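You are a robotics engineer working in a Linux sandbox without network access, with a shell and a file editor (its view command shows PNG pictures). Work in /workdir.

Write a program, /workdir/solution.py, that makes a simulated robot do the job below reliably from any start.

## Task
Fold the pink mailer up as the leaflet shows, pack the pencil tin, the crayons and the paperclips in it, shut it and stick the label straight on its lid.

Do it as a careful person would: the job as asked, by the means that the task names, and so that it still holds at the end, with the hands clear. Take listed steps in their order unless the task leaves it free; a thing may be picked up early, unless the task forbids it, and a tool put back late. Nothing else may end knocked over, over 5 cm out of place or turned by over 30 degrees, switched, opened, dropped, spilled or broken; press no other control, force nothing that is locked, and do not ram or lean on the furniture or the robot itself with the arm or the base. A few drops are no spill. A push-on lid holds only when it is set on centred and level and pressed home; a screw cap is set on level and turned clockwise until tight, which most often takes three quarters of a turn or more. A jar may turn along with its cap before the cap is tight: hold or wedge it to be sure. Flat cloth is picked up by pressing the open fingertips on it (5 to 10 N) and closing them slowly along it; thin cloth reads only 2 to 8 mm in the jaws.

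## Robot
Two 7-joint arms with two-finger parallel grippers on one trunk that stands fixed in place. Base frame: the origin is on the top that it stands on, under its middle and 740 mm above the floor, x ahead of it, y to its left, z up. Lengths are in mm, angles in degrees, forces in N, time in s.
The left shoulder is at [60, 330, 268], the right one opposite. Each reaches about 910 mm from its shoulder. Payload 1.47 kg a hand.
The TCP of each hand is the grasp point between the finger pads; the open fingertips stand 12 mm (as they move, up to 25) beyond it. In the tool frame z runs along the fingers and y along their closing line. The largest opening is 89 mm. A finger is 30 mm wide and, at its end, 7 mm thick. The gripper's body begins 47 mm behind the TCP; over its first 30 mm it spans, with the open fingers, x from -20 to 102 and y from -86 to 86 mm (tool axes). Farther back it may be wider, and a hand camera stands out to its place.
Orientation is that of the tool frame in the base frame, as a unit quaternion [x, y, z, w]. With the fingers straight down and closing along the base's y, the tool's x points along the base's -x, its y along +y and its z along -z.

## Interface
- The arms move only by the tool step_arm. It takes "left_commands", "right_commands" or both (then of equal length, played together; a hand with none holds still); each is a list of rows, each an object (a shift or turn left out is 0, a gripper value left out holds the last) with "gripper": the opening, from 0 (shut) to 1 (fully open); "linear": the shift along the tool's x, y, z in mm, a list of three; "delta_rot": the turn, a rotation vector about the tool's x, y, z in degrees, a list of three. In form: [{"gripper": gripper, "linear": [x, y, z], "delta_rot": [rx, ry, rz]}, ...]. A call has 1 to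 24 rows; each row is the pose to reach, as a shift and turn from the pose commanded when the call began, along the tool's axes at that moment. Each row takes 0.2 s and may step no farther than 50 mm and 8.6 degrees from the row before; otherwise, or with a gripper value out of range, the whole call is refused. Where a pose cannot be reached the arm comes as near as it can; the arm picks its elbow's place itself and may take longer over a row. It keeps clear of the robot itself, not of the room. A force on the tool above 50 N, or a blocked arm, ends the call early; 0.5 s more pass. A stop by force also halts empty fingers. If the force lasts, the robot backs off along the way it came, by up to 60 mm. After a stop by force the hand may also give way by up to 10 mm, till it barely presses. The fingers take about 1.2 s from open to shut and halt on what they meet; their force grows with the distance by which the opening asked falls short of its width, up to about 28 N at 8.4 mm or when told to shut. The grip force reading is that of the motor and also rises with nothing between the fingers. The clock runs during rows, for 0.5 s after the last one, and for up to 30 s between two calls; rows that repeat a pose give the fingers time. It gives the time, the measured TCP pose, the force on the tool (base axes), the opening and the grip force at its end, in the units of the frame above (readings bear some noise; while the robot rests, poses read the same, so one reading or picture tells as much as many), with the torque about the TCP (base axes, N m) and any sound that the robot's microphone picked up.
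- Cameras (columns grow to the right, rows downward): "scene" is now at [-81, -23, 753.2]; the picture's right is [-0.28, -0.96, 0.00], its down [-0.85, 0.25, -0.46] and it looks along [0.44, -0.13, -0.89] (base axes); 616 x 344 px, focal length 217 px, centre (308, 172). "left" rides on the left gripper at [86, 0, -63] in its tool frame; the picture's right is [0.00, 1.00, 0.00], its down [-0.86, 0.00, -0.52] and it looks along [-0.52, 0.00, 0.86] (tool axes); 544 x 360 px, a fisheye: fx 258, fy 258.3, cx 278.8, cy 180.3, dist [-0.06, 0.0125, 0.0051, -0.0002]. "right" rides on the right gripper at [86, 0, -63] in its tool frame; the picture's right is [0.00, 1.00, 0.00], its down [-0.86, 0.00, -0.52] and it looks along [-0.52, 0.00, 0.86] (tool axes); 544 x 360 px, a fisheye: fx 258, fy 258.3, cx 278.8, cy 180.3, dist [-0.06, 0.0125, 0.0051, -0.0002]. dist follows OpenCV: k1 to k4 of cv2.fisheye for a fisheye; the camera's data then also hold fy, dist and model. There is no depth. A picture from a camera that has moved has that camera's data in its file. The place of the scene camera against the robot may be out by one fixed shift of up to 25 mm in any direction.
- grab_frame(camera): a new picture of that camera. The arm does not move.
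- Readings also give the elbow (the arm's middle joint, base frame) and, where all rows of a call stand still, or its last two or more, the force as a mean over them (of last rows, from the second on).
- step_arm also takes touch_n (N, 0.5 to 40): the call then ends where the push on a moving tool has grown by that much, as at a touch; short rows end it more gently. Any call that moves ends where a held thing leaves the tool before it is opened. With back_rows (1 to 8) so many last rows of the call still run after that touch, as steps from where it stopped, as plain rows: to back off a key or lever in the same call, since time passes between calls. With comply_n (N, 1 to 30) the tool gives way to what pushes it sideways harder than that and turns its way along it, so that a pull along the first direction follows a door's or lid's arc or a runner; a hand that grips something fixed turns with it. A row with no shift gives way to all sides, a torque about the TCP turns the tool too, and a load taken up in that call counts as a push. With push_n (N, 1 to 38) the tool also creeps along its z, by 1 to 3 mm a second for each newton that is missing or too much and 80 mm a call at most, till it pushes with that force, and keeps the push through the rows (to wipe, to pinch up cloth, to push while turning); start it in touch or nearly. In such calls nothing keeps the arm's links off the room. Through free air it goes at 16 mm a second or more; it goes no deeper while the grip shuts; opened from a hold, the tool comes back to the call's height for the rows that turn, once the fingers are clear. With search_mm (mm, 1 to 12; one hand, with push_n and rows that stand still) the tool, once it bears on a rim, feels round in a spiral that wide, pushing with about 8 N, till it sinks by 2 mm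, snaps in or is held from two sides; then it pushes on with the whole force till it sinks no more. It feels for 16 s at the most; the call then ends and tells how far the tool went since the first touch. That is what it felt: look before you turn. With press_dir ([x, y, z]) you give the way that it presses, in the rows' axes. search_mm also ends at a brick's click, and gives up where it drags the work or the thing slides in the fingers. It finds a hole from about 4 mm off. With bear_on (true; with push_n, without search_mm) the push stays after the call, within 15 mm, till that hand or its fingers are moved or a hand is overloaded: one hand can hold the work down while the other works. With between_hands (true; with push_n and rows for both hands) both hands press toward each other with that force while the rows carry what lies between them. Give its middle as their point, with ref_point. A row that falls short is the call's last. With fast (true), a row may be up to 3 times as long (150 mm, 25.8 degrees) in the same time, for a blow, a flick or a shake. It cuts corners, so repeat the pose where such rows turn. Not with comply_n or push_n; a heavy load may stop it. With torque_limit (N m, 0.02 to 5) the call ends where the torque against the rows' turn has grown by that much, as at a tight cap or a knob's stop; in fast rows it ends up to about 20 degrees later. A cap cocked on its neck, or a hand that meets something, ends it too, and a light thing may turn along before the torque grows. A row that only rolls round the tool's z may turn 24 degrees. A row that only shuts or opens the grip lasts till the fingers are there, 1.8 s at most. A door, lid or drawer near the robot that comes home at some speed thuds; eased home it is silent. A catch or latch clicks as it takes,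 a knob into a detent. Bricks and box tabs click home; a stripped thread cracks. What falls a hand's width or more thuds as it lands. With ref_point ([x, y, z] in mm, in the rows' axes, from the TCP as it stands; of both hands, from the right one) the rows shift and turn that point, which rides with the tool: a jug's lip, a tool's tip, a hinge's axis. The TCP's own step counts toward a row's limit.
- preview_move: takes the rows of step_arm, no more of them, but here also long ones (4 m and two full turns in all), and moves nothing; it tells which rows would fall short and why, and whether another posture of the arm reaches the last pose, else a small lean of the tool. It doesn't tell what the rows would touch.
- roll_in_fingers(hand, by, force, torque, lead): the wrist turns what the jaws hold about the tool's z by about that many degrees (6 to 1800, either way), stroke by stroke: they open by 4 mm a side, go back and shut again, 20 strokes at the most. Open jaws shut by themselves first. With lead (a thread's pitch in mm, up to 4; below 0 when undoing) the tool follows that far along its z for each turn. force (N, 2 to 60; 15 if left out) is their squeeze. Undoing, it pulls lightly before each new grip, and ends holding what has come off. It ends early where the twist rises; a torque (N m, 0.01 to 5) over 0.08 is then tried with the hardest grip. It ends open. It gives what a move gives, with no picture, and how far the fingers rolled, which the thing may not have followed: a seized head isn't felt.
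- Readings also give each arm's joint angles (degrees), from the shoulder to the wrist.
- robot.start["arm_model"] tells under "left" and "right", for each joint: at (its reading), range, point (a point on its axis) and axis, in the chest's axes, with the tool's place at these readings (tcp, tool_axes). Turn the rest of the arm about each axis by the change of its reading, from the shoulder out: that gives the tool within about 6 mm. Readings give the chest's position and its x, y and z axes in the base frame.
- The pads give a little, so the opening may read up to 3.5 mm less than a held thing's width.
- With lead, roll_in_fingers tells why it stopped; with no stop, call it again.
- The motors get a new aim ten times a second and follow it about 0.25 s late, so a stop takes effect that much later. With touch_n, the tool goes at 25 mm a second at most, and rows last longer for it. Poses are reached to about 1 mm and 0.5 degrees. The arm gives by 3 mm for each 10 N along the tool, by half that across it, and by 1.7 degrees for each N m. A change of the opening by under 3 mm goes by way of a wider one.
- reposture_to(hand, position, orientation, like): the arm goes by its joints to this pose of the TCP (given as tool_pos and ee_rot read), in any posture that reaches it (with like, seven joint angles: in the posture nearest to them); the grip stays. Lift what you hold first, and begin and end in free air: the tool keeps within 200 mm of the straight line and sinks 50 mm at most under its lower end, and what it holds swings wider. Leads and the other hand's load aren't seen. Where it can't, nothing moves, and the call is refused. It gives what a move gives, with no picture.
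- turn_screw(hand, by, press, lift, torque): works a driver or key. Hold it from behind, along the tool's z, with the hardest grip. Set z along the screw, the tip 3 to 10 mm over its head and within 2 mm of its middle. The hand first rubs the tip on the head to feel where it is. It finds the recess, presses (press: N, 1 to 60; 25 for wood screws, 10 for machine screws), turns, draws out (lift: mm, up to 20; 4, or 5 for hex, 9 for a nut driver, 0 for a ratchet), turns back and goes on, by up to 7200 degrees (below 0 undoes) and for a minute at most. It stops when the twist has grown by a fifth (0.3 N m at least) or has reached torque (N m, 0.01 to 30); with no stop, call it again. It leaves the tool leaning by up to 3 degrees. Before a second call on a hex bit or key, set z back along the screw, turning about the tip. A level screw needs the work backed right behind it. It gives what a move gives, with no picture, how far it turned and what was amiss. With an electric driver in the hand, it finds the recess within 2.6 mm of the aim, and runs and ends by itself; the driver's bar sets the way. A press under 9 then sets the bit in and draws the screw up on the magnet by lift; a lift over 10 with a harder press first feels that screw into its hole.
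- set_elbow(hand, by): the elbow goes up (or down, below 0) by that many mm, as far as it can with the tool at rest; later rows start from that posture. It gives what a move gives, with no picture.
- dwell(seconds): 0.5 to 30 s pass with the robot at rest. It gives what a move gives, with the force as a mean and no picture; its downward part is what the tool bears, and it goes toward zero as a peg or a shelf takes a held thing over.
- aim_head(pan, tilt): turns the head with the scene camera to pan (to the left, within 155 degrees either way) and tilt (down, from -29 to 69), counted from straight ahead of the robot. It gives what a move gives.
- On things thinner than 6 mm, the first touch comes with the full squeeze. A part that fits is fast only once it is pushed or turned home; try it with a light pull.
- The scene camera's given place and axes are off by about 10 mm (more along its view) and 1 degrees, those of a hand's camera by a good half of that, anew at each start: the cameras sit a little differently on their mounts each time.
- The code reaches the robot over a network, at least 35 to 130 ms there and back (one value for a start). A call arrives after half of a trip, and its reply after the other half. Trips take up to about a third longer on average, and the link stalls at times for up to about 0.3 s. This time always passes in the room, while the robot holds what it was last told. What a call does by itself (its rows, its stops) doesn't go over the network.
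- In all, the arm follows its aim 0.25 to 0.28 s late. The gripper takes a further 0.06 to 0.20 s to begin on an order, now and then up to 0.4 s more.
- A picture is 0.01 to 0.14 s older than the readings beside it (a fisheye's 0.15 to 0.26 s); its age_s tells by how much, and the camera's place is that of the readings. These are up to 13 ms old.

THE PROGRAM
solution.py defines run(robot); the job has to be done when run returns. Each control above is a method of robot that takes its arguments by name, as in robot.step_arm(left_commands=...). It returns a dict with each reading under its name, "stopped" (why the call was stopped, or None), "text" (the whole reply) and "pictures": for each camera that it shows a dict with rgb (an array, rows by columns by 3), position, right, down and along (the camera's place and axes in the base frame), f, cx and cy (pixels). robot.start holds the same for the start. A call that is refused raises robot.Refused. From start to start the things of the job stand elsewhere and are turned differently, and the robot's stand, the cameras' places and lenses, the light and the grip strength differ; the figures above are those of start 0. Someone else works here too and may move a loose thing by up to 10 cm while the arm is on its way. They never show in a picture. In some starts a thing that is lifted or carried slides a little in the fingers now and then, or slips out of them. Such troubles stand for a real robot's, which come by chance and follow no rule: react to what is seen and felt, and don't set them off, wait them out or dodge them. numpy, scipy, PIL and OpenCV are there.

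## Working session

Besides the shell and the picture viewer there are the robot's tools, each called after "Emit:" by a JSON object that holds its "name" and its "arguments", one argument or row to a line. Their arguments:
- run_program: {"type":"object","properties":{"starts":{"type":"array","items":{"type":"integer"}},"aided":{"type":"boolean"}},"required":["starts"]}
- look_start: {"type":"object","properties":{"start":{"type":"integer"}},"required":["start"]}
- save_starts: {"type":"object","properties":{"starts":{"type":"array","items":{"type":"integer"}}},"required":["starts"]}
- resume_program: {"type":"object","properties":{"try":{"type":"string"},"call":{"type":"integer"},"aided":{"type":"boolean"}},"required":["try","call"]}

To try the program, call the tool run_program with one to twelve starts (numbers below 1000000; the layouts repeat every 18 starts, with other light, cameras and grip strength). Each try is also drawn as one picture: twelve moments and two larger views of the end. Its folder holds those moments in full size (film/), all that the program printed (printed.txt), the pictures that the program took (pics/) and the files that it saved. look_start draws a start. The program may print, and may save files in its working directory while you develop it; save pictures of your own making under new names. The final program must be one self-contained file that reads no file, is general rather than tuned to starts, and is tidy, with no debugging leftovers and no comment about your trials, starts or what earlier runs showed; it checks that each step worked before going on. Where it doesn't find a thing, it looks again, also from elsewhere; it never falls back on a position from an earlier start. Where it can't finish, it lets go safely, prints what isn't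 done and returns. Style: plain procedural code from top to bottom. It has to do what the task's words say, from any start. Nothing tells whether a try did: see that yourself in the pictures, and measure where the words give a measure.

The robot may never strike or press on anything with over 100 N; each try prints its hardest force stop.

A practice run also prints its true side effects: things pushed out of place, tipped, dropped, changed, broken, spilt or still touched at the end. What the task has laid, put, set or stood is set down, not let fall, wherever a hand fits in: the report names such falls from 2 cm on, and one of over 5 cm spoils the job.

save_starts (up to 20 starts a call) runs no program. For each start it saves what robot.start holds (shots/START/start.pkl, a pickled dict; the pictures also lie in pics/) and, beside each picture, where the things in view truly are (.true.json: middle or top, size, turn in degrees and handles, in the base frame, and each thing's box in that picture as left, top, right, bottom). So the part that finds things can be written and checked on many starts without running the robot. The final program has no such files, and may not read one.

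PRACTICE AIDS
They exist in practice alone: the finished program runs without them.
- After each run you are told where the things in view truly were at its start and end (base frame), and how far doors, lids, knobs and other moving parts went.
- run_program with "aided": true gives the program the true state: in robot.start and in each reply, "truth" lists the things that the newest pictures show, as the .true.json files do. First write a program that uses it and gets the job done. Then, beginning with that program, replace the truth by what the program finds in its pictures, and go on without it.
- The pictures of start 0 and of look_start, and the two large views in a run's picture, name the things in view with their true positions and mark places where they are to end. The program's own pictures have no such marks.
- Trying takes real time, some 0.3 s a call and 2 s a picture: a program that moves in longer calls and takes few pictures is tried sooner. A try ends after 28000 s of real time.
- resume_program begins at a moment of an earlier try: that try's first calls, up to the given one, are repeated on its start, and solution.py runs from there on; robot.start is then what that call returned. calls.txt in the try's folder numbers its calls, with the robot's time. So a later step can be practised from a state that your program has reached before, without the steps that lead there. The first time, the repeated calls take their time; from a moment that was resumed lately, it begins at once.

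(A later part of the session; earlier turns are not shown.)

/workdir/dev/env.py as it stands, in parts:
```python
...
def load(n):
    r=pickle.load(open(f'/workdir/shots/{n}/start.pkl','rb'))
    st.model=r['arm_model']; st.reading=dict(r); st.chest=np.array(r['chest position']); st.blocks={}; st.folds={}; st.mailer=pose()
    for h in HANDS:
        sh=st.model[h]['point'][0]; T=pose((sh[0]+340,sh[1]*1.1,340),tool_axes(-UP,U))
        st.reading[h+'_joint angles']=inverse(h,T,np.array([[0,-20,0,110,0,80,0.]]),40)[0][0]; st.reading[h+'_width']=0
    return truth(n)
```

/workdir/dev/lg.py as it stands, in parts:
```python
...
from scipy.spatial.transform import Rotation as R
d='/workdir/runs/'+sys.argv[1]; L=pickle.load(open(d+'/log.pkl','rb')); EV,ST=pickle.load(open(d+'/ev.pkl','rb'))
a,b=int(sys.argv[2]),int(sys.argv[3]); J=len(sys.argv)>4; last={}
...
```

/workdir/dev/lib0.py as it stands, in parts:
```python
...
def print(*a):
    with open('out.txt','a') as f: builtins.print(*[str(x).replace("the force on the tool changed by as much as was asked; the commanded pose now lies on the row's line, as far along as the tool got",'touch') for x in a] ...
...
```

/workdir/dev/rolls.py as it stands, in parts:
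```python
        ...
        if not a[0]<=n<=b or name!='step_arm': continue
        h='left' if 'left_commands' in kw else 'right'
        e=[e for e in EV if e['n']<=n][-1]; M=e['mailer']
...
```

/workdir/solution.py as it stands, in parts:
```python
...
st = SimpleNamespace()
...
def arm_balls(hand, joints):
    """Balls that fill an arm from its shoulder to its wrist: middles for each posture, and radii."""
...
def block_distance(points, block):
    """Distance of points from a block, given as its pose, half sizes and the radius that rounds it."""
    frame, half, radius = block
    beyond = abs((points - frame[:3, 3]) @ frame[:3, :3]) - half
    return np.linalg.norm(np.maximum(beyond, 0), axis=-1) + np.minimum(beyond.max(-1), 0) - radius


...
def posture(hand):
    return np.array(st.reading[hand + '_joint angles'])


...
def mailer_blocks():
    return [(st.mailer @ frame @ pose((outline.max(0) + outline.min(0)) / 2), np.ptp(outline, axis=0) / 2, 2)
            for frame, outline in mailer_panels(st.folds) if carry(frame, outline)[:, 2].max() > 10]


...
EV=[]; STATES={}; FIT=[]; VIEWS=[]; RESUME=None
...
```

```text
truly, at the start (base frame, mm): pink mailer middle [278.0, 188.0, 2.0], turned 75.0 degrees; pencil tin middle [94.0, -230.0, 8.0], turned 175.0 degrees; pink mailer inside top [274.0, 189.0, 3.0], turned 75.0 degrees; crayons middle [279.0, -212.0, 9.0], turned 172.0 degrees; paperclips middle [333.0, -126.0, 8.0], turned -100.0 degrees; label middle [48.0, 537.0, 75.0], turned 59.0 degrees; pink mailer left front ear middle [341.0, 33.0, 2.0], turned to -0.0 degrees (shut 90.0, open 0.0); pink mailer right wall top middle [326.0, 368.0, 2.0], turned to 0.0 degrees (shut 90.0, open 0.0); pink mailer right inner wall middle [336.0, 407.0, 2.0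], turned to 0.0 degrees (shut 90.0, open 0.0); pink mailer right front ear middle [409.0, 292.0, 2.0], turned to -0.0 degrees (shut 90.0, open 0.0); pink mailer right outer wall middle [316.0, 329.0, 2.0], turned to -0.0 degrees (shut 90.0, open 0.0); pink mailer left wall top middle [231.0, 7.0, 2.0], turned to 0.0 degrees (shut 90.0, open 0.0); pink mailer left inner wall middle [220.0, -32.0, 2.0], turned to 0.0 degrees (shut 90.0, open 0.0); pink mailer left outer wall middle [241.0, 46.0, 2.0], turned to -0.0 degrees (shut 90.0, open 0.0); pink mailer front wall middle [376.0, 162.0, 2.0], turned to 0.0 degrees (shut 90.0, open 0.0); pink mailer right back ear middle [216.0, 343.0, 2.0], turned to 0.0 degrees (shut 90.0, open 0.0)
truly, at the end (base frame, mm): label middle [362.0, 66.0, 76.0], turned 94.0 degrees; pink mailer right wall top middle [356.0, 156.0, 77.0], turned to 88.3 degrees (shut 90.0, open 0.0); pink mailer right outer wall middle [356.0, 159.0, 39.0], turned to 89.6 degrees (shut 90.0, open 0.0); pink mailer right inner wall middle [357.0, 152.0, 40.0], turned to 91.1 degrees (shut 90.0, open 0.0); pink mailer right lid wing middle [356.0, 143.0, 46.0], turned to 99.9 degrees (shut 90.0, open 0.0); pink mailer left wall top middle [372.0, -54.0, 77.0], turned to 86.6 degrees (shut 90.0, open 0.0); pink mailer lid middle [364.0, 51.0, 74.0], turned to 91.1 degrees (shut 90.0, open 0.0); pink mailer left outer wall middle [373.0, -57.0, 39.0], turned to 89.6 degrees (shut 90.0, open 0.0); pink mailer front wall middle [429.0, 56.0, 39.0], turned to 89.2 degrees (shut 90.0, open 0.0); pink mailer tuck flap middle [426.0, 56.0, 38.0], turned to 88.6 degrees (shut 90.0, open 0.0); pink mailer left inner wall middle [372.0, -50.0, 40.0], turned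 to 92.8 degrees (shut 90.0, open 0.0); pink mailer back wall middle [301.0, 46.0, 39.0], turned to 91.0 degrees (shut 90.0, open 0.0)
truly, parts that move: pink mailer left front ear turns from 90 (shut) to 0 (open) degrees: -0 at the start, -5.8 to 148.3 on the way, 89.6 at the end; pink mailer right wall top turns from 90 (shut) to 0 (open) degrees: 0 at the start, 0 to 99.5 on the way, 88.3 at the end; pink mailer right inner wall turns from 90 (shut) to 0 (open) degrees: 0 at the start, 0 to 108.1 on the way, 91.1 at the end; pink mailer right front ear turns from 90 (shut) to 0 (open) degrees: -0 at the start, -5.8 to 150.7 on the way, 89.6 at the end; pink mailer right outer wall turns from 90 (shut) to 0 (open) degrees: -0 at the start, -0.1 to 92.9 on the way, 89.6 at the end; pink mailer left wall top turns from 90 (shut) to 0 (open) degrees: 0 at the start, 0 to 86.7 on the way, 86.6 at the end; pink mailer left inner wall turns from 90 (shut) to 0 (open) degrees: 0 at the start, 0 to 108.8 on the way, 92.8 at the end; pink mailer left outer wall turns from 90 (shut) to 0 (open) degrees: -0 at the start, -0.2 to 90.4 on the way, 89.6 at the end
The mailer is folded, packed, shut and labelled.

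start 52: the program ran to its end; ended at 707 s after 376 calls; force stops 0; side effects: none; picture: runs/062_start52/film.png
truly, at the start (base frame, mm): pink mailer middle [246.0, -178.0, 2.0], turned 75.0 degrees; pencil tin middle [188.0, -563.0, 8.0], turned 171.0 degrees; pink mailer inside top [242.0, -177.0, 3.0], turned 75.0 degrees; crayons middle [101.0, -664.0, 9.0], turned 150.0 degrees; paperclips middle [313.0, -427.0, 8.0], turned -11.0 degrees; label middle [23.0, 141.0, 75.0], turned 54.0 degrees; pink mailer right front ear middle [378.0, -75.0, 2.0], turned to -0.0 degrees (shut 90.0, open 0.0); pink mailer right wall top middle [295.0, 2.0, 2.0], turned to 0.0 degrees (shut 90.0, open 0.0); pink mailer right inner wall middle [306.0, 41.0, 2.0], turned to 0.0 degrees (shut 90.0, open 0.0); pink mailer right outer wall middle [284.0, -37.0, 2.0], turned to -0.0 degrees (shut 90.0, open 0.0); pink mailer front wall middle [344.0, -205.0, 2.0], turned to 0.0 degrees (shut 90.0, open 0.0); pink mailer right back ear middle [184.0, -23.0, 2.0], turned to 0.0 degrees (shut 90.0, open 0.0)
truly, at the end (base frame, mm): pink mailer middle [364.0, -100.0, 2.0], turned 92.0 degrees; pencil tin middle [188.0, -563.0, 8.0], turned 171.0 degrees; pink mailer inside top [360.0, -101.0, 3.0], turned 92.0 degrees; crayons middle [101.0, -664.0, 9.0], turned 150.0 degrees; paperclips middle [300.0, -505.0, 8.0], turned -10.0 degrees; label middle [23.0, 141.0, 75.0], turned 54.0 degrees; pink mailer right lid wing middle [293.0, 22.0, 139.0], turned to 0.2 degrees (shut 90.0, open 0.0); pink mailer right wall top middle [360.0, 5.0, 77.0], turned to 87.1 degrees (shut 90.0, open 0.0); pink mailer right inner wall middle [360.0, 1.0, 40.0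], turned to 92.3 degrees (shut 90.0, open 0.0); pink mailer right outer wall middle [360.0, 8.0, 39.0], turned to 89.6 degrees (shut 90.0, open 0.0); pink mailer lid middle [297.0, -103.0, 139.0], turned to 0.1 degrees (shut 90.0, open 0.0); pink mailer right front ear middle [395.0, 6.0, 38.0], turned to 89.6 degrees (shut 90.0, open 0.0); pink mailer tuck flap middle [295.0, -103.0, 235.0], turned to -1.1 degrees (shut 90.0, open 0.0); pink mailer front wall middle [428.0, -98.0, 39.0], turned to 89.6 degrees (shut 90.0, open 0.0); pink mailer back wall middle [299.0, -103.0, 39.0], turned to 88.8 degrees (shut 90.0, open 0.0); pink mailer left inner wall middle [369.0, -222.0, 80.0], turned to 73.9 degrees (shut 90.0, open 0.0)
truly, parts that move: pink mailer right front ear turns from 90 (shut) to 0 (open) degrees: -0 at the start, -6.3 to 144.8 on the way, 89.6 at the end; pink mailer right wall top turns from 90 (shut) to 0 (open) degrees: 0 at the start, 0 to 88.5 on the way, 87.1 at the end; pink mailer right inner wall turns from 90 (shut) to 0 (open) degrees: 0 at the start, 0 to 109.4 on the way, 92.3 at the end; pink mailer right outer wall turns from 90 (shut) to 0 (open) degrees: -0 at the start, -0.2 to 90.4 on the way, 89.6 at the end; pink mailer front wall turns from 90 (shut) to 0 (open) degrees: 0 at the start, 0 to 139 on the way, 89.6 at the end; pink mailer right back ear turns from 90 (shut) to 0 (open) degrees: 0 at the start, -73.6 to 165 on the way, 89.6 at the end; pink mailer left front ear turns from 90 (shut) to 0 (open) degrees: -0 at the start, -6.3 to 148.9 on the way, 86.8 at the end; pink mailer left outer wall turns from 90 (shut) to 0 (open) degrees: -0 at the start, -0.1 to 90.4 on the way, 89.6 at the end
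Stopped: the tabs of a side wall did not click home. Not done: folding the mailer, packing it, shutting it, sticking the label on.

start 53: the program ran to its end; ended at 715 s after 401 calls; force stops 0; side effects: none; picture: runs/062_start53/film.png
truly, at the start (base frame, mm): pink mailer middle [282.0, 176.0, 2.0], turned 97.0 degrees; pencil tin middle [300.0, -136.0, 8.0], turned -1.0 degrees; pink mailer inside top [278.0, 175.0, 3.0], turned 97.0 degrees; crayons middle [2.0, -213.0, 9.0], turned 77.0 degrees; paperclips middle [222.0, -237.0, 8.0], turned -174.0 degrees; pink mailer right front ear middle [366.0, 321.0, 2.0], turned to -0.0 degrees (shut 90.0, open 0.0); pink mailer left inner wall middle [309.0, -50.0, 2.0], turned to 0.0 degrees (shut 90.0, open 0.0); pink mailer left front ear middle [397.0, 55.0, 2.0], turned to -0.0 degrees (shut 90.0, open 0.0); pink mailer left wall top middle [304.0, -10.0, 2.0], turned to 0.0 degrees (shut 90.0, open 0.0); pink mailer left outer wall middle [299.0, 31.0, 2.0], turned to -0.0 degrees (shut 90.0, open 0.0); pink mailer right inner wall middle [255.0, 401.0, 2.0], turned to 0.0 degrees (shut 90.0, open 0.0); pink mailer right wall top middle [260.0, 361.0, 2.0], turned to 0.0 degrees (shut 90.0, open 0.0); pink mailer right outer wall middle [265.0, 321.0, 2.0], turned to -0.0 degrees (shut 90.0, open 0.0); pink mailer left back ear middle [198.0, 31.0, 2.0], turned to 0.0 degrees (shut 90.0, open 0.0); pink mailer front wall middle [383.0, 188.0, 2.0], turned to 0.0 degrees (shut 90.0, open 0.0); pink mailer back wall middle [181.0, 164.0, 2.0], turned to -0.0 degrees (shut 90.0, open 0.0)
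truly, at the end (base frame, mm): pink mailer middle [356.0, 119.0, 2.0], turned 94.0 degrees; pencil tin middle [300.0, -136.0, 8.0], turned -1.0 degrees; pink mailer inside top [352.0, 119.0, 3.0], turned 94.0 degrees; crayons middle [2.0, -213.0, 9.0], turned 77.0 degrees; paperclips middle [222.0, -237.0, 8.0], turned -174.0 degrees; label middle [163.0, 598.0, 75.0], turned 79.0 degrees; pink mailer left lid wing middle [298.0, -10.0, 139.0], turned to 0.1 degrees (shut 90.0, open 0.0); pink mailer left wall top middle [364.0, 15.0, 77.0], turned to 80.8 degrees (shut 90.0, open 0.0); pink mailer left outer wall middle [364.0, 11.0, 39.0], turned to 89.7 degrees (shut 90.0, open 0.0); pink mailer lid middle [289.0, 115.0, 139.0], turned to 1.2 degrees (shut 90.0, open 0.0); pink mailer tuck flap middle [288.0, 115.0, 235.0], turned to 0.5 degrees (shut 90.0, open 0.0); pink mailer back wall middle [291.0, 115.0, 39.0], turned to 88.2 degrees (shut 90.0, open 0.0); leaflet middle [-190.0, 164.0, 133.0], turned 91.0 degrees
truly, parts that move: pink mailer right front ear turns from 90 (shut) to 0 (open) degrees: -0 at the start, -7.4 to 150.7 on the way, 89.6 at the end; pink mailer left inner wall turns from 90 (shut) to 0 (open) degrees: 0 at the start, 0 to 109.2 on the way, 98.6 at the end; pink mailer left front ear turns from 90 (shut) to 0 (open) degrees: -0 at the start, -7.4 to 148.4 on the way, 89.6 at the end; pink mailer left wall top turns from 90 (shut) to 0 (open) degrees: 0 at the start, 0 to 81.1 on the way, 80.8 at the end; pink mailer left outer wall turns from 90 (shut) to 0 (open) degrees: -0 at the start, -0.1 to 90.3 on the way, 89.7 at the end; pink mailer right inner wall turns from 90 (shut) to 0 (open) degrees: 0 at the start, 0 to 109.2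 on the way, 98.4 at the end; pink mailer right wall top turns from 90 (shut) to 0 (open) degrees: 0 at the start, 0 to 99.8 on the way, 80.9 at the end; pink mailer right outer wall turns from 90 (shut) to 0 (open) degrees: -0 at the start, -0.1 to 90.3 on the way, 89.7 at the end
Stopped: the crayons could not be packed. Not done: packing it, shutting it, sticking the label on.
```

```bash
cd /workdir && cp solution.py dev/sol_062.py; python dev/rolls.py 062_start52 | sed -n '10,24p' ; ./o 28 53 150 | head -12; ./o 7 37 150
```

```text
23:00
runs/062_start53
#355 654s plan_grasp crayo left lean20 66 d(-2,-0,-0.3)  
  #357 EXTRA {'left hand out of reach, approached as far as the arm can': 'row 4 (row 4: the arm would meet the other arm; short by 7.0 mm and 0.0 deg
#360 663s spot crayo ok q0.70 e(-0,-0,0) d(-2,-0,-0.3)  
  #361 EXTRA {'left hand out of reach, approached as far as the arm can': 'row 1 (row 1: the arm would meet the other arm; short by 21.0 mm and 0.0 de
  #363 EXTRA {'left hand out of reach, approached as far as the arm can': 'row 1 (row 1: the arm would meet the other arm; short by 21.0 mm and 0.0 de
#365 667s spot crayo ok q0.89 e(-0,2,-0) d(-2,-0,-0.3)  
#365 667s plan_grasp crayo left lean20 66 d(-2,-0,-0.3)  
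  #367 EXTRA {'left hand out of reach, approached as far as the arm can': 'row 4 (row 4: the arm would meet the other arm; short by 6.0 mm and 0.0 deg
#370 676s spot crayo ok q0.70 e(-0,-0,0) d(-2,-0,-0.3)  
  #371 EXTRA {'left hand out of reach, approached as far as the arm can': 'row 1 (row 1: the arm would meet the other arm; short by 17.0 mm and 0.0 de
23:00
runs/062_start37
#409 735s take_front_wall 1 d(0,1,0.0) T64 
#413 751s overbend right d(1,1,-0.3) L-6 -w167 L[0,1,0] R[-0,-1,0]
#419 760s see_mailer -1 q0.79 <-w96> d(1,2,0.2) L-1 -w98 
#444 797s lower_lid 1 d(1,-6,-0.4) L47 T62 
#455 811s see_mailer 1 q0.77 <l53> d(-1,2,-0.0) L52 
Stopped: the lid did not go home. Not done: shutting it, sticking the label on.
end 819 real 1619 cpu 53
```

```bash
cd /workdir && echo 37; python dev/lg.py 062_start37 429 449 | cut -c1-130; echo 38; grep -n lower_lid runs/062_start38/out.txt runs/062_start14/out.txt; N=$(grep lower_lid runs/062_start38/out.txt | sed 's/#\([0-9]*\).*/\1/'); python dev/lg.py 062_start38 $((N-15)) $((N+4)) | cut -c1-130; echo 14;  N=$(grep lower_lid runs/062_start14/out.txt | sed 's/#\([0-9]*\).*/\1/'); python dev/lg.py 062_start14 $((N-15)) $((N+4)) | cut -c1-130
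```

```text
37
429 step 777 L tip[20.6,38.2,193.7] w53 F[-0.1,0.6,0.9]  T81  
430 step 778 L tip[20.4,32.3,184.6] w50 F[0.1,-0.4,1.2]  T94 L8  
431 step 780 L tip[19.9,25.8,176.2] w48 F[0.4,0.0,2.5]  T106  
432 step 781 L tip[19.1,11.0,164.8] w47 F[1.0,-0.2,2.8]  T109 L18  
433 step 783 L tip[19.9,-2.1,153.0] w50 F[-0.5,0.1,5.3]  L28  
434 step 784 L tip[20.0,-14.2,138.7] w51 F[0.1,-0.6,4.6]  L38  
435 step 786 L tip[20.6,-22.8,122.7] w54 F[0.4,-1.2,3.7]  T107 L49  
436 step 787 L tip[21.2,-24.6,112.2] w57 F[-0.1,0.3,3.6]  L54  
437 step 788 L tip[20.7,-26.1,105.3] w62 F[4.9,2.2,10.6]  L57  
438 step 789 L tip[19.4,-26.9,100.8] w71 F[2.6,-1.3,16.0]  T103  
439 step 791 L tip[19.9,-34.4,86.4] w80 F[0.0,0.9,1.7]  T84 L70  
440 step 792 R tip[-102.2,-31.6,90.2] w0 F[-0.3,-0.0,0.1]    
441 step 793 R tip[-182.2,-34.0,118.7] w0 F[-0.2,0.3,0.3]  B91  
442 step 795 L tip[18.2,-45.2,89.0] w82 F[0.6,3.2,7.3]  L85 T62  
443 step 796 L tip[20.2,-47.9,113.0] w80 F[1.8,0.2,1.6]  L66  
444 step 797 L tip[21.6,-48.4,144.4] w80 F[-0.1,0.3,0.5]  L47  
445 step 798 L tip[0.3,-39.6,143.0] w33 F[-0.2,1.0,-0.3]  T75 L50  
446 step 800 L tip[-0.7,-40.6,83.1] w0 F[3.1,-0.5,8.5]  L86 T56 +i97  
447 step 803 L tip[-0.7,-40.6,82.9] w0 F[0.9,-0.0,8.1] push_n comply_n   
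448 step 804 L tip[-1.4,-39.4,104.7] w0 F[-0.3,0.9,1.3]  L75 T60  
449 step 805 L tip[0.2,-41.5,210.6] w0 F[0.8,0.3,0.5]  L52  
38
runs/062_start38/out.txt:68:#392 731s lower_lid 1 d(-1,-2,-0.2) F84 L76 T98 
runs/062_start14/out.txt:66:#397 731s lower_lid 1 d(-1,-4,-0.3) L87 T93 
377 step 712 L tip[20.1,30.8,183.8] w50 F[1.5,0.2,1.4]  T95  
378 step 713 L tip[19.5,25.6,175.7] w46 F[-0.1,0.6,2.8]  T107 L9  
379 step 715 L tip[19.3,11.0,165.7] w51 F[0.6,0.3,2.2]  L17  
380 step 715 L tip[19.6,10.4,166.2] w49 F[0.2,-0.2,2.5]   stopped in row 2 (left hand): the held t 
381 step 717 L tip[19.9,-1.7,152.0] w49 F[-0.5,-0.2,3.9]  T112 L28  
382 step 718 L tip[19.4,-12.4,138.0] w49 F[0.5,0.6,3.6]  L38  
383 step 719 L tip[19.8,-19.6,122.5] w54 F[0.7,-1.0,3.8]  L47  
384 step 721 L tip[19.2,-23.4,112.3] w58 F[0.6,-1.2,2.5]  T110 L53  
385 step 722 L tip[20.4,-23.2,101.3] w58 F[1.1,-1.0,4.1]  T113 L59  
386 step 723 L tip[19.8,-22.8,91.8] w62 F[-0.4,-2.0,3.0]  L66  
387 step 725 L tip[19.1,-32.8,87.4] w80 F[0.0,-0.2,2.8]  T100 L69 F84  
388 step 726 R tip[-101.3,-30.6,91.4] w0 F[0.5,0.1,0.4]    
389 step 727 R tip[-181.3,-29.7,121.0] w0 F[0.7,0.8,0.2]  B91  
390 step 729 L tip[18.9,-46.3,86.3] w80 F[-0.5,-0.5,1.6]  L89 T91  
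391 step 730 L tip[20.1,-45.5,110.4] w80 F[0.5,-0.5,-0.2]  L76 T98  
392 step 731 L tip[19.8,-46.0,145.2] w80 F[0.0,-0.6,0.4]    
393 step 732 L tip[-0.6,-40.3,146.2] w0 F[-1.0,-0.6,-0.4]    
394 step 734 L tip[-0.3,-40.7,81.6] w0 F[0.2,-0.5,1.7]  L87 T92  
395 step 736 L tip[-0.2,-40.9,73.9] w0 F[1.1,0.6,4.6] push_n comply_n L91 T88  
396 step 739 L tip[-0.2,-40.9,73.9] w0 F[0.9,1.5,8.3] push_n comply_n   
14
382 step 712 L tip[19.7,36.5,192.7] w53 F[0.0,-0.2,1.0]  T83  
383 step 713 L tip[19.8,31.6,183.9] w51 F[0.5,-0.7,1.1]  T96 L6  
384 step 714 L tip[19.9,26.0,175.3] w47 F[0.1,-0.6,2.1]  T108 L9  
385 step 716 L tip[19.7,11.6,163.0] w46 F[0.6,1.1,0.1]  T114 L18  
386 step 717 L tip[19.4,-3.3,152.6] w50 F[0.1,0.0,4.2]  T111 L28  
387 step 718 L tip[19.6,-13.1,139.2] w51 F[1.0,-0.3,3.5]  L37  
388 step 720 L tip[19.6,-22.1,125.3] w54 F[-0.6,-0.3,5.0]  L46  
389 step 721 L tip[20.2,-23.8,114.0] w56 F[0.5,-1.0,4.2]  L52  
390 step 722 L tip[20.3,-27.0,104.2] w60 F[-0.5,-1.5,5.3]  T109 L58  
391 step 724 L tip[21.1,-24.6,93.8] w64 F[-0.3,0.1,4.0]  T111 L64  
392 step 724 L tip[20.4,-34.9,87.7] w81 F[1.5,0.7,3.4]  T104 L68  
393 step 726 R tip[-102.0,-30.3,90.9] w0 F[-0.6,0.3,0.4]    
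394 step 727 R tip[-184.0,-31.3,120.2] w0 F[-0.6,0.4,0.7]    
395 step 729 L tip[19.4,-46.9,88.0] w80 F[-0.4,0.5,2.4]  L87 T93  
396 step 730 L tip[19.3,-47.5,112.9] w80 F[0.2,0.1,-0.6]    
397 step 731 L tip[21.0,-47.7,146.3] w80 F[0.3,0.0,-0.4]    
398 step 733 L tip[1.4,-39.4,143.1] w10 F[0.4,0.3,-0.6]    
399 step 735 L tip[0.1,-40.2,79.9] w0 F[-0.3,1.1,1.5]    
400 step 737 L tip[0.3,-40.3,74.2] w0 F[0.5,1.0,4.7] push_n comply_n L91 T89  
401 step 739 L tip[0.2,-40.3,74.2] w0 F[0.2,0.9,8.0] push_n comply_n   
```

```bash
cd /workdir && ./o +1 52 130 | sed -n '8,70p' | grep -v "spot\|feel_edge\|prise\|overbend" | head -32
```

```text
#29 47s choose_workplace -1 347,-115,95 gap-8 d(-1,-1,-0.0)  
#29 47s plan_grasp paper right lean12 66 ASIDE303,-505 d(-1,-1,-0.0)  
#74 124s raise_front_wall -1 d(-1,0,-0.2) F90 R[-0,-0,4]
#76 132s move_to_workplace -1 d(-2,1,-0.3)  R[-0,1,5]
#111 192s see_mailer 1 q0.87 <b26> d(-1,-0,-0.0) F80 -fe-1 +fe-1 R[-0,1,30]
#122 213s see_mailer 1 q0.88 <b64> d(-0,-0,0.2) B66 R[0,-0,29]
#140 252s see_mailer 1 q0.88 <b101> d(-1,-1,-0.2) F63 B100 -be-40 +be-74 R[0,-0,29]
#155 289s see_mailer 1 q0.75 <b83> d(-1,-3,0.2) +fe83 R[0,-0,29]
#155 289s fold_ears 1 d(-1,-3,0.2)  R[0,-0,29]
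#177 338s see_mailer -1 q0.83 <b76> d(-1,-1,-0.6) -fe86 L[2,1,30]
#177 338s fold_ears -1 d(-1,-1,-0.6)  L[2,1,30]
#199 377s see_mailer -1 q0.76 <-o42> d(-1,-0,-0.8) -t7 -i26 L[1,1,29]
#199 377s raise_side -1 d(-1,-0,-0.8)  L[1,1,29]
#202 386s take_front_wall -1 d(-1,-0,-0.7) F90 -o43 L[0,0,29]
#228 429s see_mailer 1 q0.86 <+o48> d(-0,-0,0.1) +fe87 +t8 +i14 
#228 429s raise_side 1 d(-0,-0,0.1)  
#232 439s right_lid 1 d(0,-0,-0.0)  
  #244 EXTRA {'heard': 'click, click'}
#245 467s roll_side 1 d(0,-0,0.1) +fe90 +be90 +i93 
  #259 EXTRA {'the right wrist leant on something, up to 12 N': ''}
  #260 EXTRA {'the right wrist leant on something, up to 56 N': '', 'hardest press of base, trunk or arm so far': '54 N'}
  #260 STOP stopped in row 3 (right hand): the arm was blocked; the commanded pose is now the measured one
  #261 EXTRA {'the right wrist leant on something, up to 69 N': '', 'hardest press of base, trunk or arm so far': '66 N'}
  #261 STOP stopped in row 1 (right hand): the arm was blocked; the commanded pose is now the measured one
  #262 EXTRA {'the right wrist leant on something, up to 50 N': '', 'hardest press of base, trunk or arm so far': '66 N'}
  #262 STOP stopped in row 1 (right hand): the arm was blocked; the commanded pose is now the measured one
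  #263 EXTRA {'the right wrist leant on something, up to 54 N': '', 'hardest press of base, trunk or arm so far': '66 N'}
  #263 STOP stopped in row 3 (right hand): the arm was blocked; the commanded pose is now the measured one
  #264 EXTRA {'the right wrist leant on something, up to 46 N': '', 'hardest press of base, trunk or arm so far': '66 N'}
  #264 STOP stopped in row 1 (right hand): the arm was blocked; the commanded pose is now the measured one
  #265 EXTRA {'the right wrist leant on something, up to 15 N': '', 'hardest press of base, trunk or arm so far': '66 N'}
  #266 EXTRA {'hardest press of base, trunk or arm so far': '66 N'}
```

```bash
cd /workdir && python dev/lg.py 062_start52 250 262 j | cut -c1-150; grep -c "leant" runs/06[0-2]_*/out.txt | grep -v ":0"; grep -h "leant" runs/06[0-2]_*/out.txt | grep -v "right wrist" | head -5; python - <<'E'
import pickle,sys,numpy as np
sys.path.insert(0,'/workdir'); import solution as S
from solution import *
import glob
for run in sorted(glob.glob('/workdir/runs/062_*')):
    L=pickle.load(open(run+'/log.pkl','rb')); EV,ST=pickle.load(open(run+'/ev.pkl','rb'))
    out=[]
    for n,name,kw,r in L:
        if kw.get('push_n')==15:
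            h='left' if 'left_commands' in kw else 'right'
            vars(st).update(pickle.loads(ST[max(k for k in ST if k<=n)])); st.reading=r
            q=posture(h); m,rad=arm_balls(h,q[None]); g=np.min([block_distance(m[0],b) for b in mailer_blocks()],0)-rad
            out.append(f'{h[0]} j3={q[2]:.0f} j5={q[4]:.0f} g{g[5:].round().astype(int).tolist()}'.replace(', ',','))
    print(run[-7:],' | '.join(out[:2]))
E
```

```text
250 step 473 R tip[-44.6,-65.1,159.8] w64 F[-0.1,-0.3,-0.1] [19,-11,4,137,6,52,107]    
251 repo 476 R tip[-251.1,-14.1,143.1] w64 F[0.2,-0.0,0.0] [58,-43,-74,140,-18,67,1]    
252 step 477 R tip[-252.7,-14.7,82.4] w64 F[-0.6,-0.8,0.1] [68,-52,-98,137,-15,64,-11]    
253 step 482 R tip[-79.9,-13.4,62.3] w63 F[-0.6,-0.2,1.0] [86,-26,-76,153,-14,38,22]  -i84 -t20 -o90 -fe90  
254 step 484 R tip[-82.7,-11.9,36.2] w56 F[-0.4,-0.5,1.1] [86,-13,-67,155,-23,32,36]  -i114 -t18  
255 step 485 R tip[-89.3,-12.9,23.5] w42 F[-1.4,-0.3,2.0] [88,-10,-70,156,-19,28,32]  -i131  
256 step 487 R tip[-98.1,-13.5,15.2] w26 F[1.0,0.2,4.2] [90,-8,-73,157,-17,26,29]  -t32 -be90  
257 step 488 R tip[-104.2,-12.0,12.8] w14 F[0.7,-0.5,0.7] [89,-8,-73,158,-18,26,29]  -i125 -t50  
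258 step 489 R tip[-105.4,-12.4,12.6] w9 F[-1.3,-0.4,0.7] [90,-7,-74,157,-17,26,29]  -i123 -t57  
259 step 491 R tip[-103.8,-13.4,10.3] w13 F[2.4,0.5,1.6] [92,-6,-76,157,-14,25,26]  -t54  
260 step 492 R tip[-101.4,-17.6,10.1] w13 F[11.2,6.1,6.4] [94,-5,-78,157,-10,24,24] push_n -t57 stopped in row 3 (right hand): the arm w 
261 step 493 R tip[-95.9,-20.2,10.5] w10 F[3.4,0.6,1.0] [98,-3,-79,156,-6,24,22] push_n -i121 -t58 stopped in row 1 (right hand): the arm w 
262 step 494 R tip[-92.8,-21.7,10.8] w10 F[2.9,-0.0,-0.1] [98,-3,-80,156,-4,23,21] push_n  stopped in row 1 (right hand): the arm w 
runs/060_start13/out.txt:1
runs/062_start45/out.txt:2
runs/062_start49/out.txt:1
runs/062_start52/out.txt:11
  #49 EXTRA {'the left wrist leant on something, up to 10 N': ''}
  #304 EXTRA {'the left wrist leant on something, up to 7 N': ''}
  #305 EXTRA {'left hand out of reach, approached as far as the arm can': "row 1 (row 1: the arm can't take that pose from this posture; short by 0.0 mm and 3.0 degrees)", 'the left wrist leant on something, up to 11 N': ''}
  #74 EXTRA {'the left wrist leant on something, up to 17 N': ''}
  #299 EXTRA {'the left wrist leant on something, up to 9 N': '', 'hardest press of base, trunk or arm so far': '66 N'}
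start14 r j3=-98 j5=-35 g[64,4,7,13]
start37 r j3=-93 j5=-52 g[83,30,42,38]
start38 l j3=-11 j5=8 g[71,9,7,12] | r j3=-99 j5=-35 g[64,4,8,14]
start41 l j3=-4 j5=3 g[69,10,10,15] | r j3=-100 j5=-34 g[68,10,12,16]
start42 r j3=-11 j5=8 g[71,9,8,13]
start45 l j3=53 j5=-15 g[64,4,3,10]
start46 l j3=-95 j5=-35 g[66,3,6,11]
start48 r j3=1 j5=-1 g[74,16,13,18] | l j3=-96 j5=-57 g[79,21,15,19]
start49 r j3=-7 j5=5 g[73,13,11,16] | l j3=-95 j5=-57 g[80,20,12,16]
start52 l j3=-7 j5=4 g[76,16,2,9] | r j3=-78 j5=-10 g[59,-7,7,12]
start53 r j3=4 j5=-3 g[72,12,14,18]
_start7 l j3=-112 j5=-39 g[71,10,7,12]
```

```bash
cd /workdir && python dev/lg.py 062_start49 72 78 j | cut -c1-150; grep -hE "STOP|EXTRA|REFUSED" runs/062_*/out.txt | grep -v "click\|held thing\|wrist leant\|hardest\|blocked" | sed -E 's/#[0-9]+//; s/row [0-9]+//g; s/short by.*//; s/\[.*//' | sort | uniq -c | cut -c1-170; grep -E "out of reach" runs/062_*/out.txt | grep -v "start53\|start52" | sed -E "s/, approached as far as the arm can//; s/runs.062_//; s/out.txt//" | cut -c1-190; grep -h "stick_label" runs/062_*/out.txt | cut -c10-70; grep -E "spot.* (NO|ok q0\.[45])|see_mailer.*(!|q0\.[456])" runs/062_*/out.txt | grep -v start53| cut -c10-90
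```

```text
72 step 125 L tip[30.6,-72.1,53.7] w89 F[2.7,-9.7,5.0] [-92,17,112,154,-26,38,118]  F43  
73 step 126 L tip[30.8,-102.1,37.7] w89 F[0.1,-0.6,0.9] [-57,8,79,148,-12,35,107]  F20  
74 step 133 L tip[30.4,-63.2,47.5] w3 F[-0.8,0.6,4.4] [47,-13,-24,159,-9,33,106]  F89  
75 step 134 R tip[8.6,48.6,16.1] w0 F[-0.8,0.3,-0.4] [86,36,-28,108,-119,-23,-62]    
76 step 135 R tip[9.0,47.9,42.1] w0 F[-0.4,0.2,0.7] [98,38,-43,108,-113,-30,-64]    
77 step 137 R tip[-81.0,47.8,130.7] w0 F[-0.2,0.3,0.3] [121,16,-64,122,-137,-31,-48]    
78 repo 138 R tip[-80.6,49.0,350.2] w0 F[0.0,0.7,0.5] [134,14,-79,88,-156,-64,-22]    
      1    EXTRA {'left hand out of reach, approached as far as the arm can': " (: the arm would meet the robot's body; 
     44    EXTRA {'left hand out of reach, approached as far as the arm can': ' (: the arm would meet the other arm; 
start42/:  #306 EXTRA {'left hand out of reach': 'row 4 (row 4: the arm would meet the other arm; short by 33.0 mm and 0.0 degrees)'}
start42/:  #310 EXTRA {'left hand out of reach': 'row 1 (row 1: the arm would meet the other arm; short by 20.0 mm and 0.0 degrees)'}
start42/:  #312 EXTRA {'left hand out of reach': 'row 1 (row 1: the arm would meet the other arm; short by 24.0 mm and 0.0 degrees)'}
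start42/:  #316 EXTRA {'left hand out of reach': 'row 4 (row 4: the arm would meet the other arm; short by 24.0 mm and 0.0 degrees)'}
start42/:  #320 EXTRA {'left hand out of reach': 'row 1 (row 1: the arm would meet the other arm; short by 21.0 mm and 0.0 degrees)'}
start42/:  #322 EXTRA {'left hand out of reach': 'row 1 (row 1: the arm would meet the other arm; short by 22.0 mm and 0.0 degrees)'}
start42/:  #326 EXTRA {'left hand out of reach': 'row 4 (row 4: the arm would meet the other arm; short by 29.0 mm and 0.0 degrees)'}
start42/:  #330 EXTRA {'left hand out of reach': 'row 1 (row 1: the arm would meet the other arm; short by 18.0 mm and 0.0 degrees)'}
start42/:  #332 EXTRA {'left hand out of reach': 'row 1 (row 1: the arm would meet the other arm; short by 22.0 mm and 0.0 degrees)'}
start42/:  #336 EXTRA {'left hand out of reach': 'row 4 (row 4: the arm would meet the other arm; short by 27.0 mm and 0.0 degrees)'}
start42/:  #340 EXTRA {'left hand out of reach': 'row 1 (row 1: the arm would meet the other arm; short by 19.0 mm and 0.0 degrees)'}
start42/:  #342 EXTRA {'left hand out of reach': 'row 1 (row 1: the arm would meet the other arm; short by 22.0 mm and 0.0 degrees)'}
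start42/:  #347 EXTRA {'left hand out of reach': 'row 4 (row 4: the arm would meet the other arm; short by 5.0 mm and 0.0 degrees)'}
start42/:  #351 EXTRA {'left hand out of reach': 'row 1 (row 1: the arm would meet the other arm; short by 21.0 mm and 0.0 degrees)'}
start42/:  #353 EXTRA {'left hand out of reach': 'row 1 (row 1: the arm would meet the other arm; short by 19.0 mm and 0.0 degrees)'}
start42/:  #357 EXTRA {'left hand out of reach': 'row 5 (row 5: the arm would meet the other arm; short by 36.0 mm and 0.0 degrees)'}
start42/:  #361 EXTRA {'left hand out of reach': 'row 1 (row 1: the arm would meet the other arm; short by 15.0 mm and 0.0 degrees)'}
start42/:  #363 EXTRA {'left hand out of reach': 'row 1 (row 1: the arm would meet the other arm; short by 17.0 mm and 0.0 degrees)'}
start45/:  #305 EXTRA {'left hand out of reach': "row 1 (row 1: the arm can't take that pose from this posture; short by 0.0 mm and 3.0 degrees)", 'the left wrist leant on something, up to 1
start45/:  #364 EXTRA {'left hand out of reach': "row 1 (row 1: the arm would meet the robot's body; short by 9.0 mm and 0.0 degrees)"}
 stick_label  at[14.  1. 76.] yaw-0 tilt2 d(0,-1,0.5)  
 stick_label  at[14.  2. 76.] yaw-0 tilt2 d(1,1,0.3)  
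 stick_label  at[15.  3. 76.] yaw1 tilt2 d(0,1,0.8)  
 stick_label  at[12.  1. 76.] yaw-1 tilt2 d(1,0,-0.2)  
 stick_label  at[11.  3. 76.] yaw0 tilt2 d(1,2,-0.1)  
 stick_label  at[12.  1. 76.] yaw-1 tilt2 d(0,1,-0.4)  
 stick_label  at[11.  2. 76.] yaw-1 tilt2 d(-0,1,-0.1)  
 stick_label  at[16.  3. 76.] yaw-1 tilt2 d(1,2,-0.2)  
 stick_label  at[10.  1. 76.] yaw0 tilt2 d(0,1,-0.2)  
start14/out.txt:#283 518s spot paper ok q0.48 e(0,-1,-0) d(1,-0,-0.4)  
start14/out.txt:#315 573s spot penci ok q0.57 e(0,-6,0) d(1,-0,-0.4)  
start37/out.txt:#225 417s see_mailer 1 q0.66 <+o43> d(1,5,0.7) +fe86 +t21 +i12 
start37/out.txt:#296 536s spot crayo ok q0.50 e(-0,-1,1) d(2,2,-0.1)  
start38/out.txt:#29 46s spot label ok q0.59 e(1,0,-0) d(-0,-1,-0.1)  
start38/out.txt:#309 574s spot penci ok q0.51 e(1,-6,0) d(1,-1,-0.6)  
start41/out.txt:#335 610s spot penci ok q0.55 e(1,-12,-1) d(2,-3,-0.2)  
start42/out.txt:#385 690s spot penci ok q0.49 e(-2,7,0) d(-3,-3,0.3)  
start45/out.txt:#362 655s spot penci ok q0.50 e(1,2,-0) d(-0,2,0.5)  
start45/out.txt:#374 674s spot penci ok q0.57 e(1,1,-0) d(-0,2,0.5)  
start46/out.txt:#334 618s spot paper ok q0.48 e(0,0,-0) d(-1,-1,0.3)  
start46/out.txt:#356 661s spot penci ok q0.54 e(1,-11,0) d(-0,-3,0.4)  
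start48/out.txt:#29 48s spot label ok q0.59 e(0,-1,1) d(0,-1,-0.1)  
start48/out.txt:#305 570s spot penci ok q0.48 e(-3,2,-1) d(-1,-1,-0.1)  
start48/out.txt:#337 620s spot penci ok q0.59 e(1,-11,0) d(0,-4,-0.5)  
start49/out.txt:#362 665s spot penci ok q0.54 e(-1,3,1) d(-1,-2,0.9)  
start49/out.txt:#460 844s spot label ok q0.57 e(1,-1,0) d(1,2,-0.1)  
start52/out.txt:#274 511s see_mailer -1 q0.68 <b87 -o63> d(18,0,0.2) -be89 -o51 -
start7/out.txt:#116 203s see_mailer -1 q0.64 <b68> d(-2,-1,-0.0) B66 L[-0.4,1.0,2
start7/out.txt:#151 277s see_mailer -1 q0.67 <b65> d(-2,-0,-0.3) -fe84 L[-0.5,0.6
start7/out.txt:#321 566s spot paper ok q0.45 e(1,2,2) d(-0,1,0.0)  
start7/out.txt:#361 635s spot penci ok q0.54 e(-1,6,0) d(-1,-1,0.3)  
```

```bash
cd /workdir && ls && wc -l dev/*.py
```

```text
b
dev
f
o
pics
runs
shots
solution.py
start0
    20 dev/cam.py
   401 dev/core.py
    99 dev/dbg.py
    82 dev/dbg_old.py
    19 dev/e1.py
    31 dev/e2.py
    24 dev/e3.py
    23 dev/e4.py
    28 dev/e5.py
    11 dev/ed.py
    21 dev/env.py
    78 dev/fake.py
   973 dev/job.py
   385 dev/job_old.py
    17 dev/lg.py
   146 dev/lib0.py
     8 dev/lint.py
    23 dev/lk.py
    10 dev/mont.py
    21 dev/rolls.py
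   249 dev/see.py
    10 dev/ser.py
  1722 dev/sol_062.py
    16 dev/t1.py
    11 dev/t2.py
    32 dev/vis.py
    12 dev/x1.py
    36 dev/x2.py
    26 dev/x3.py
    53 dev/x4.py
    29 dev/x5.py
    14 dev/zz.py
  4630 total
```

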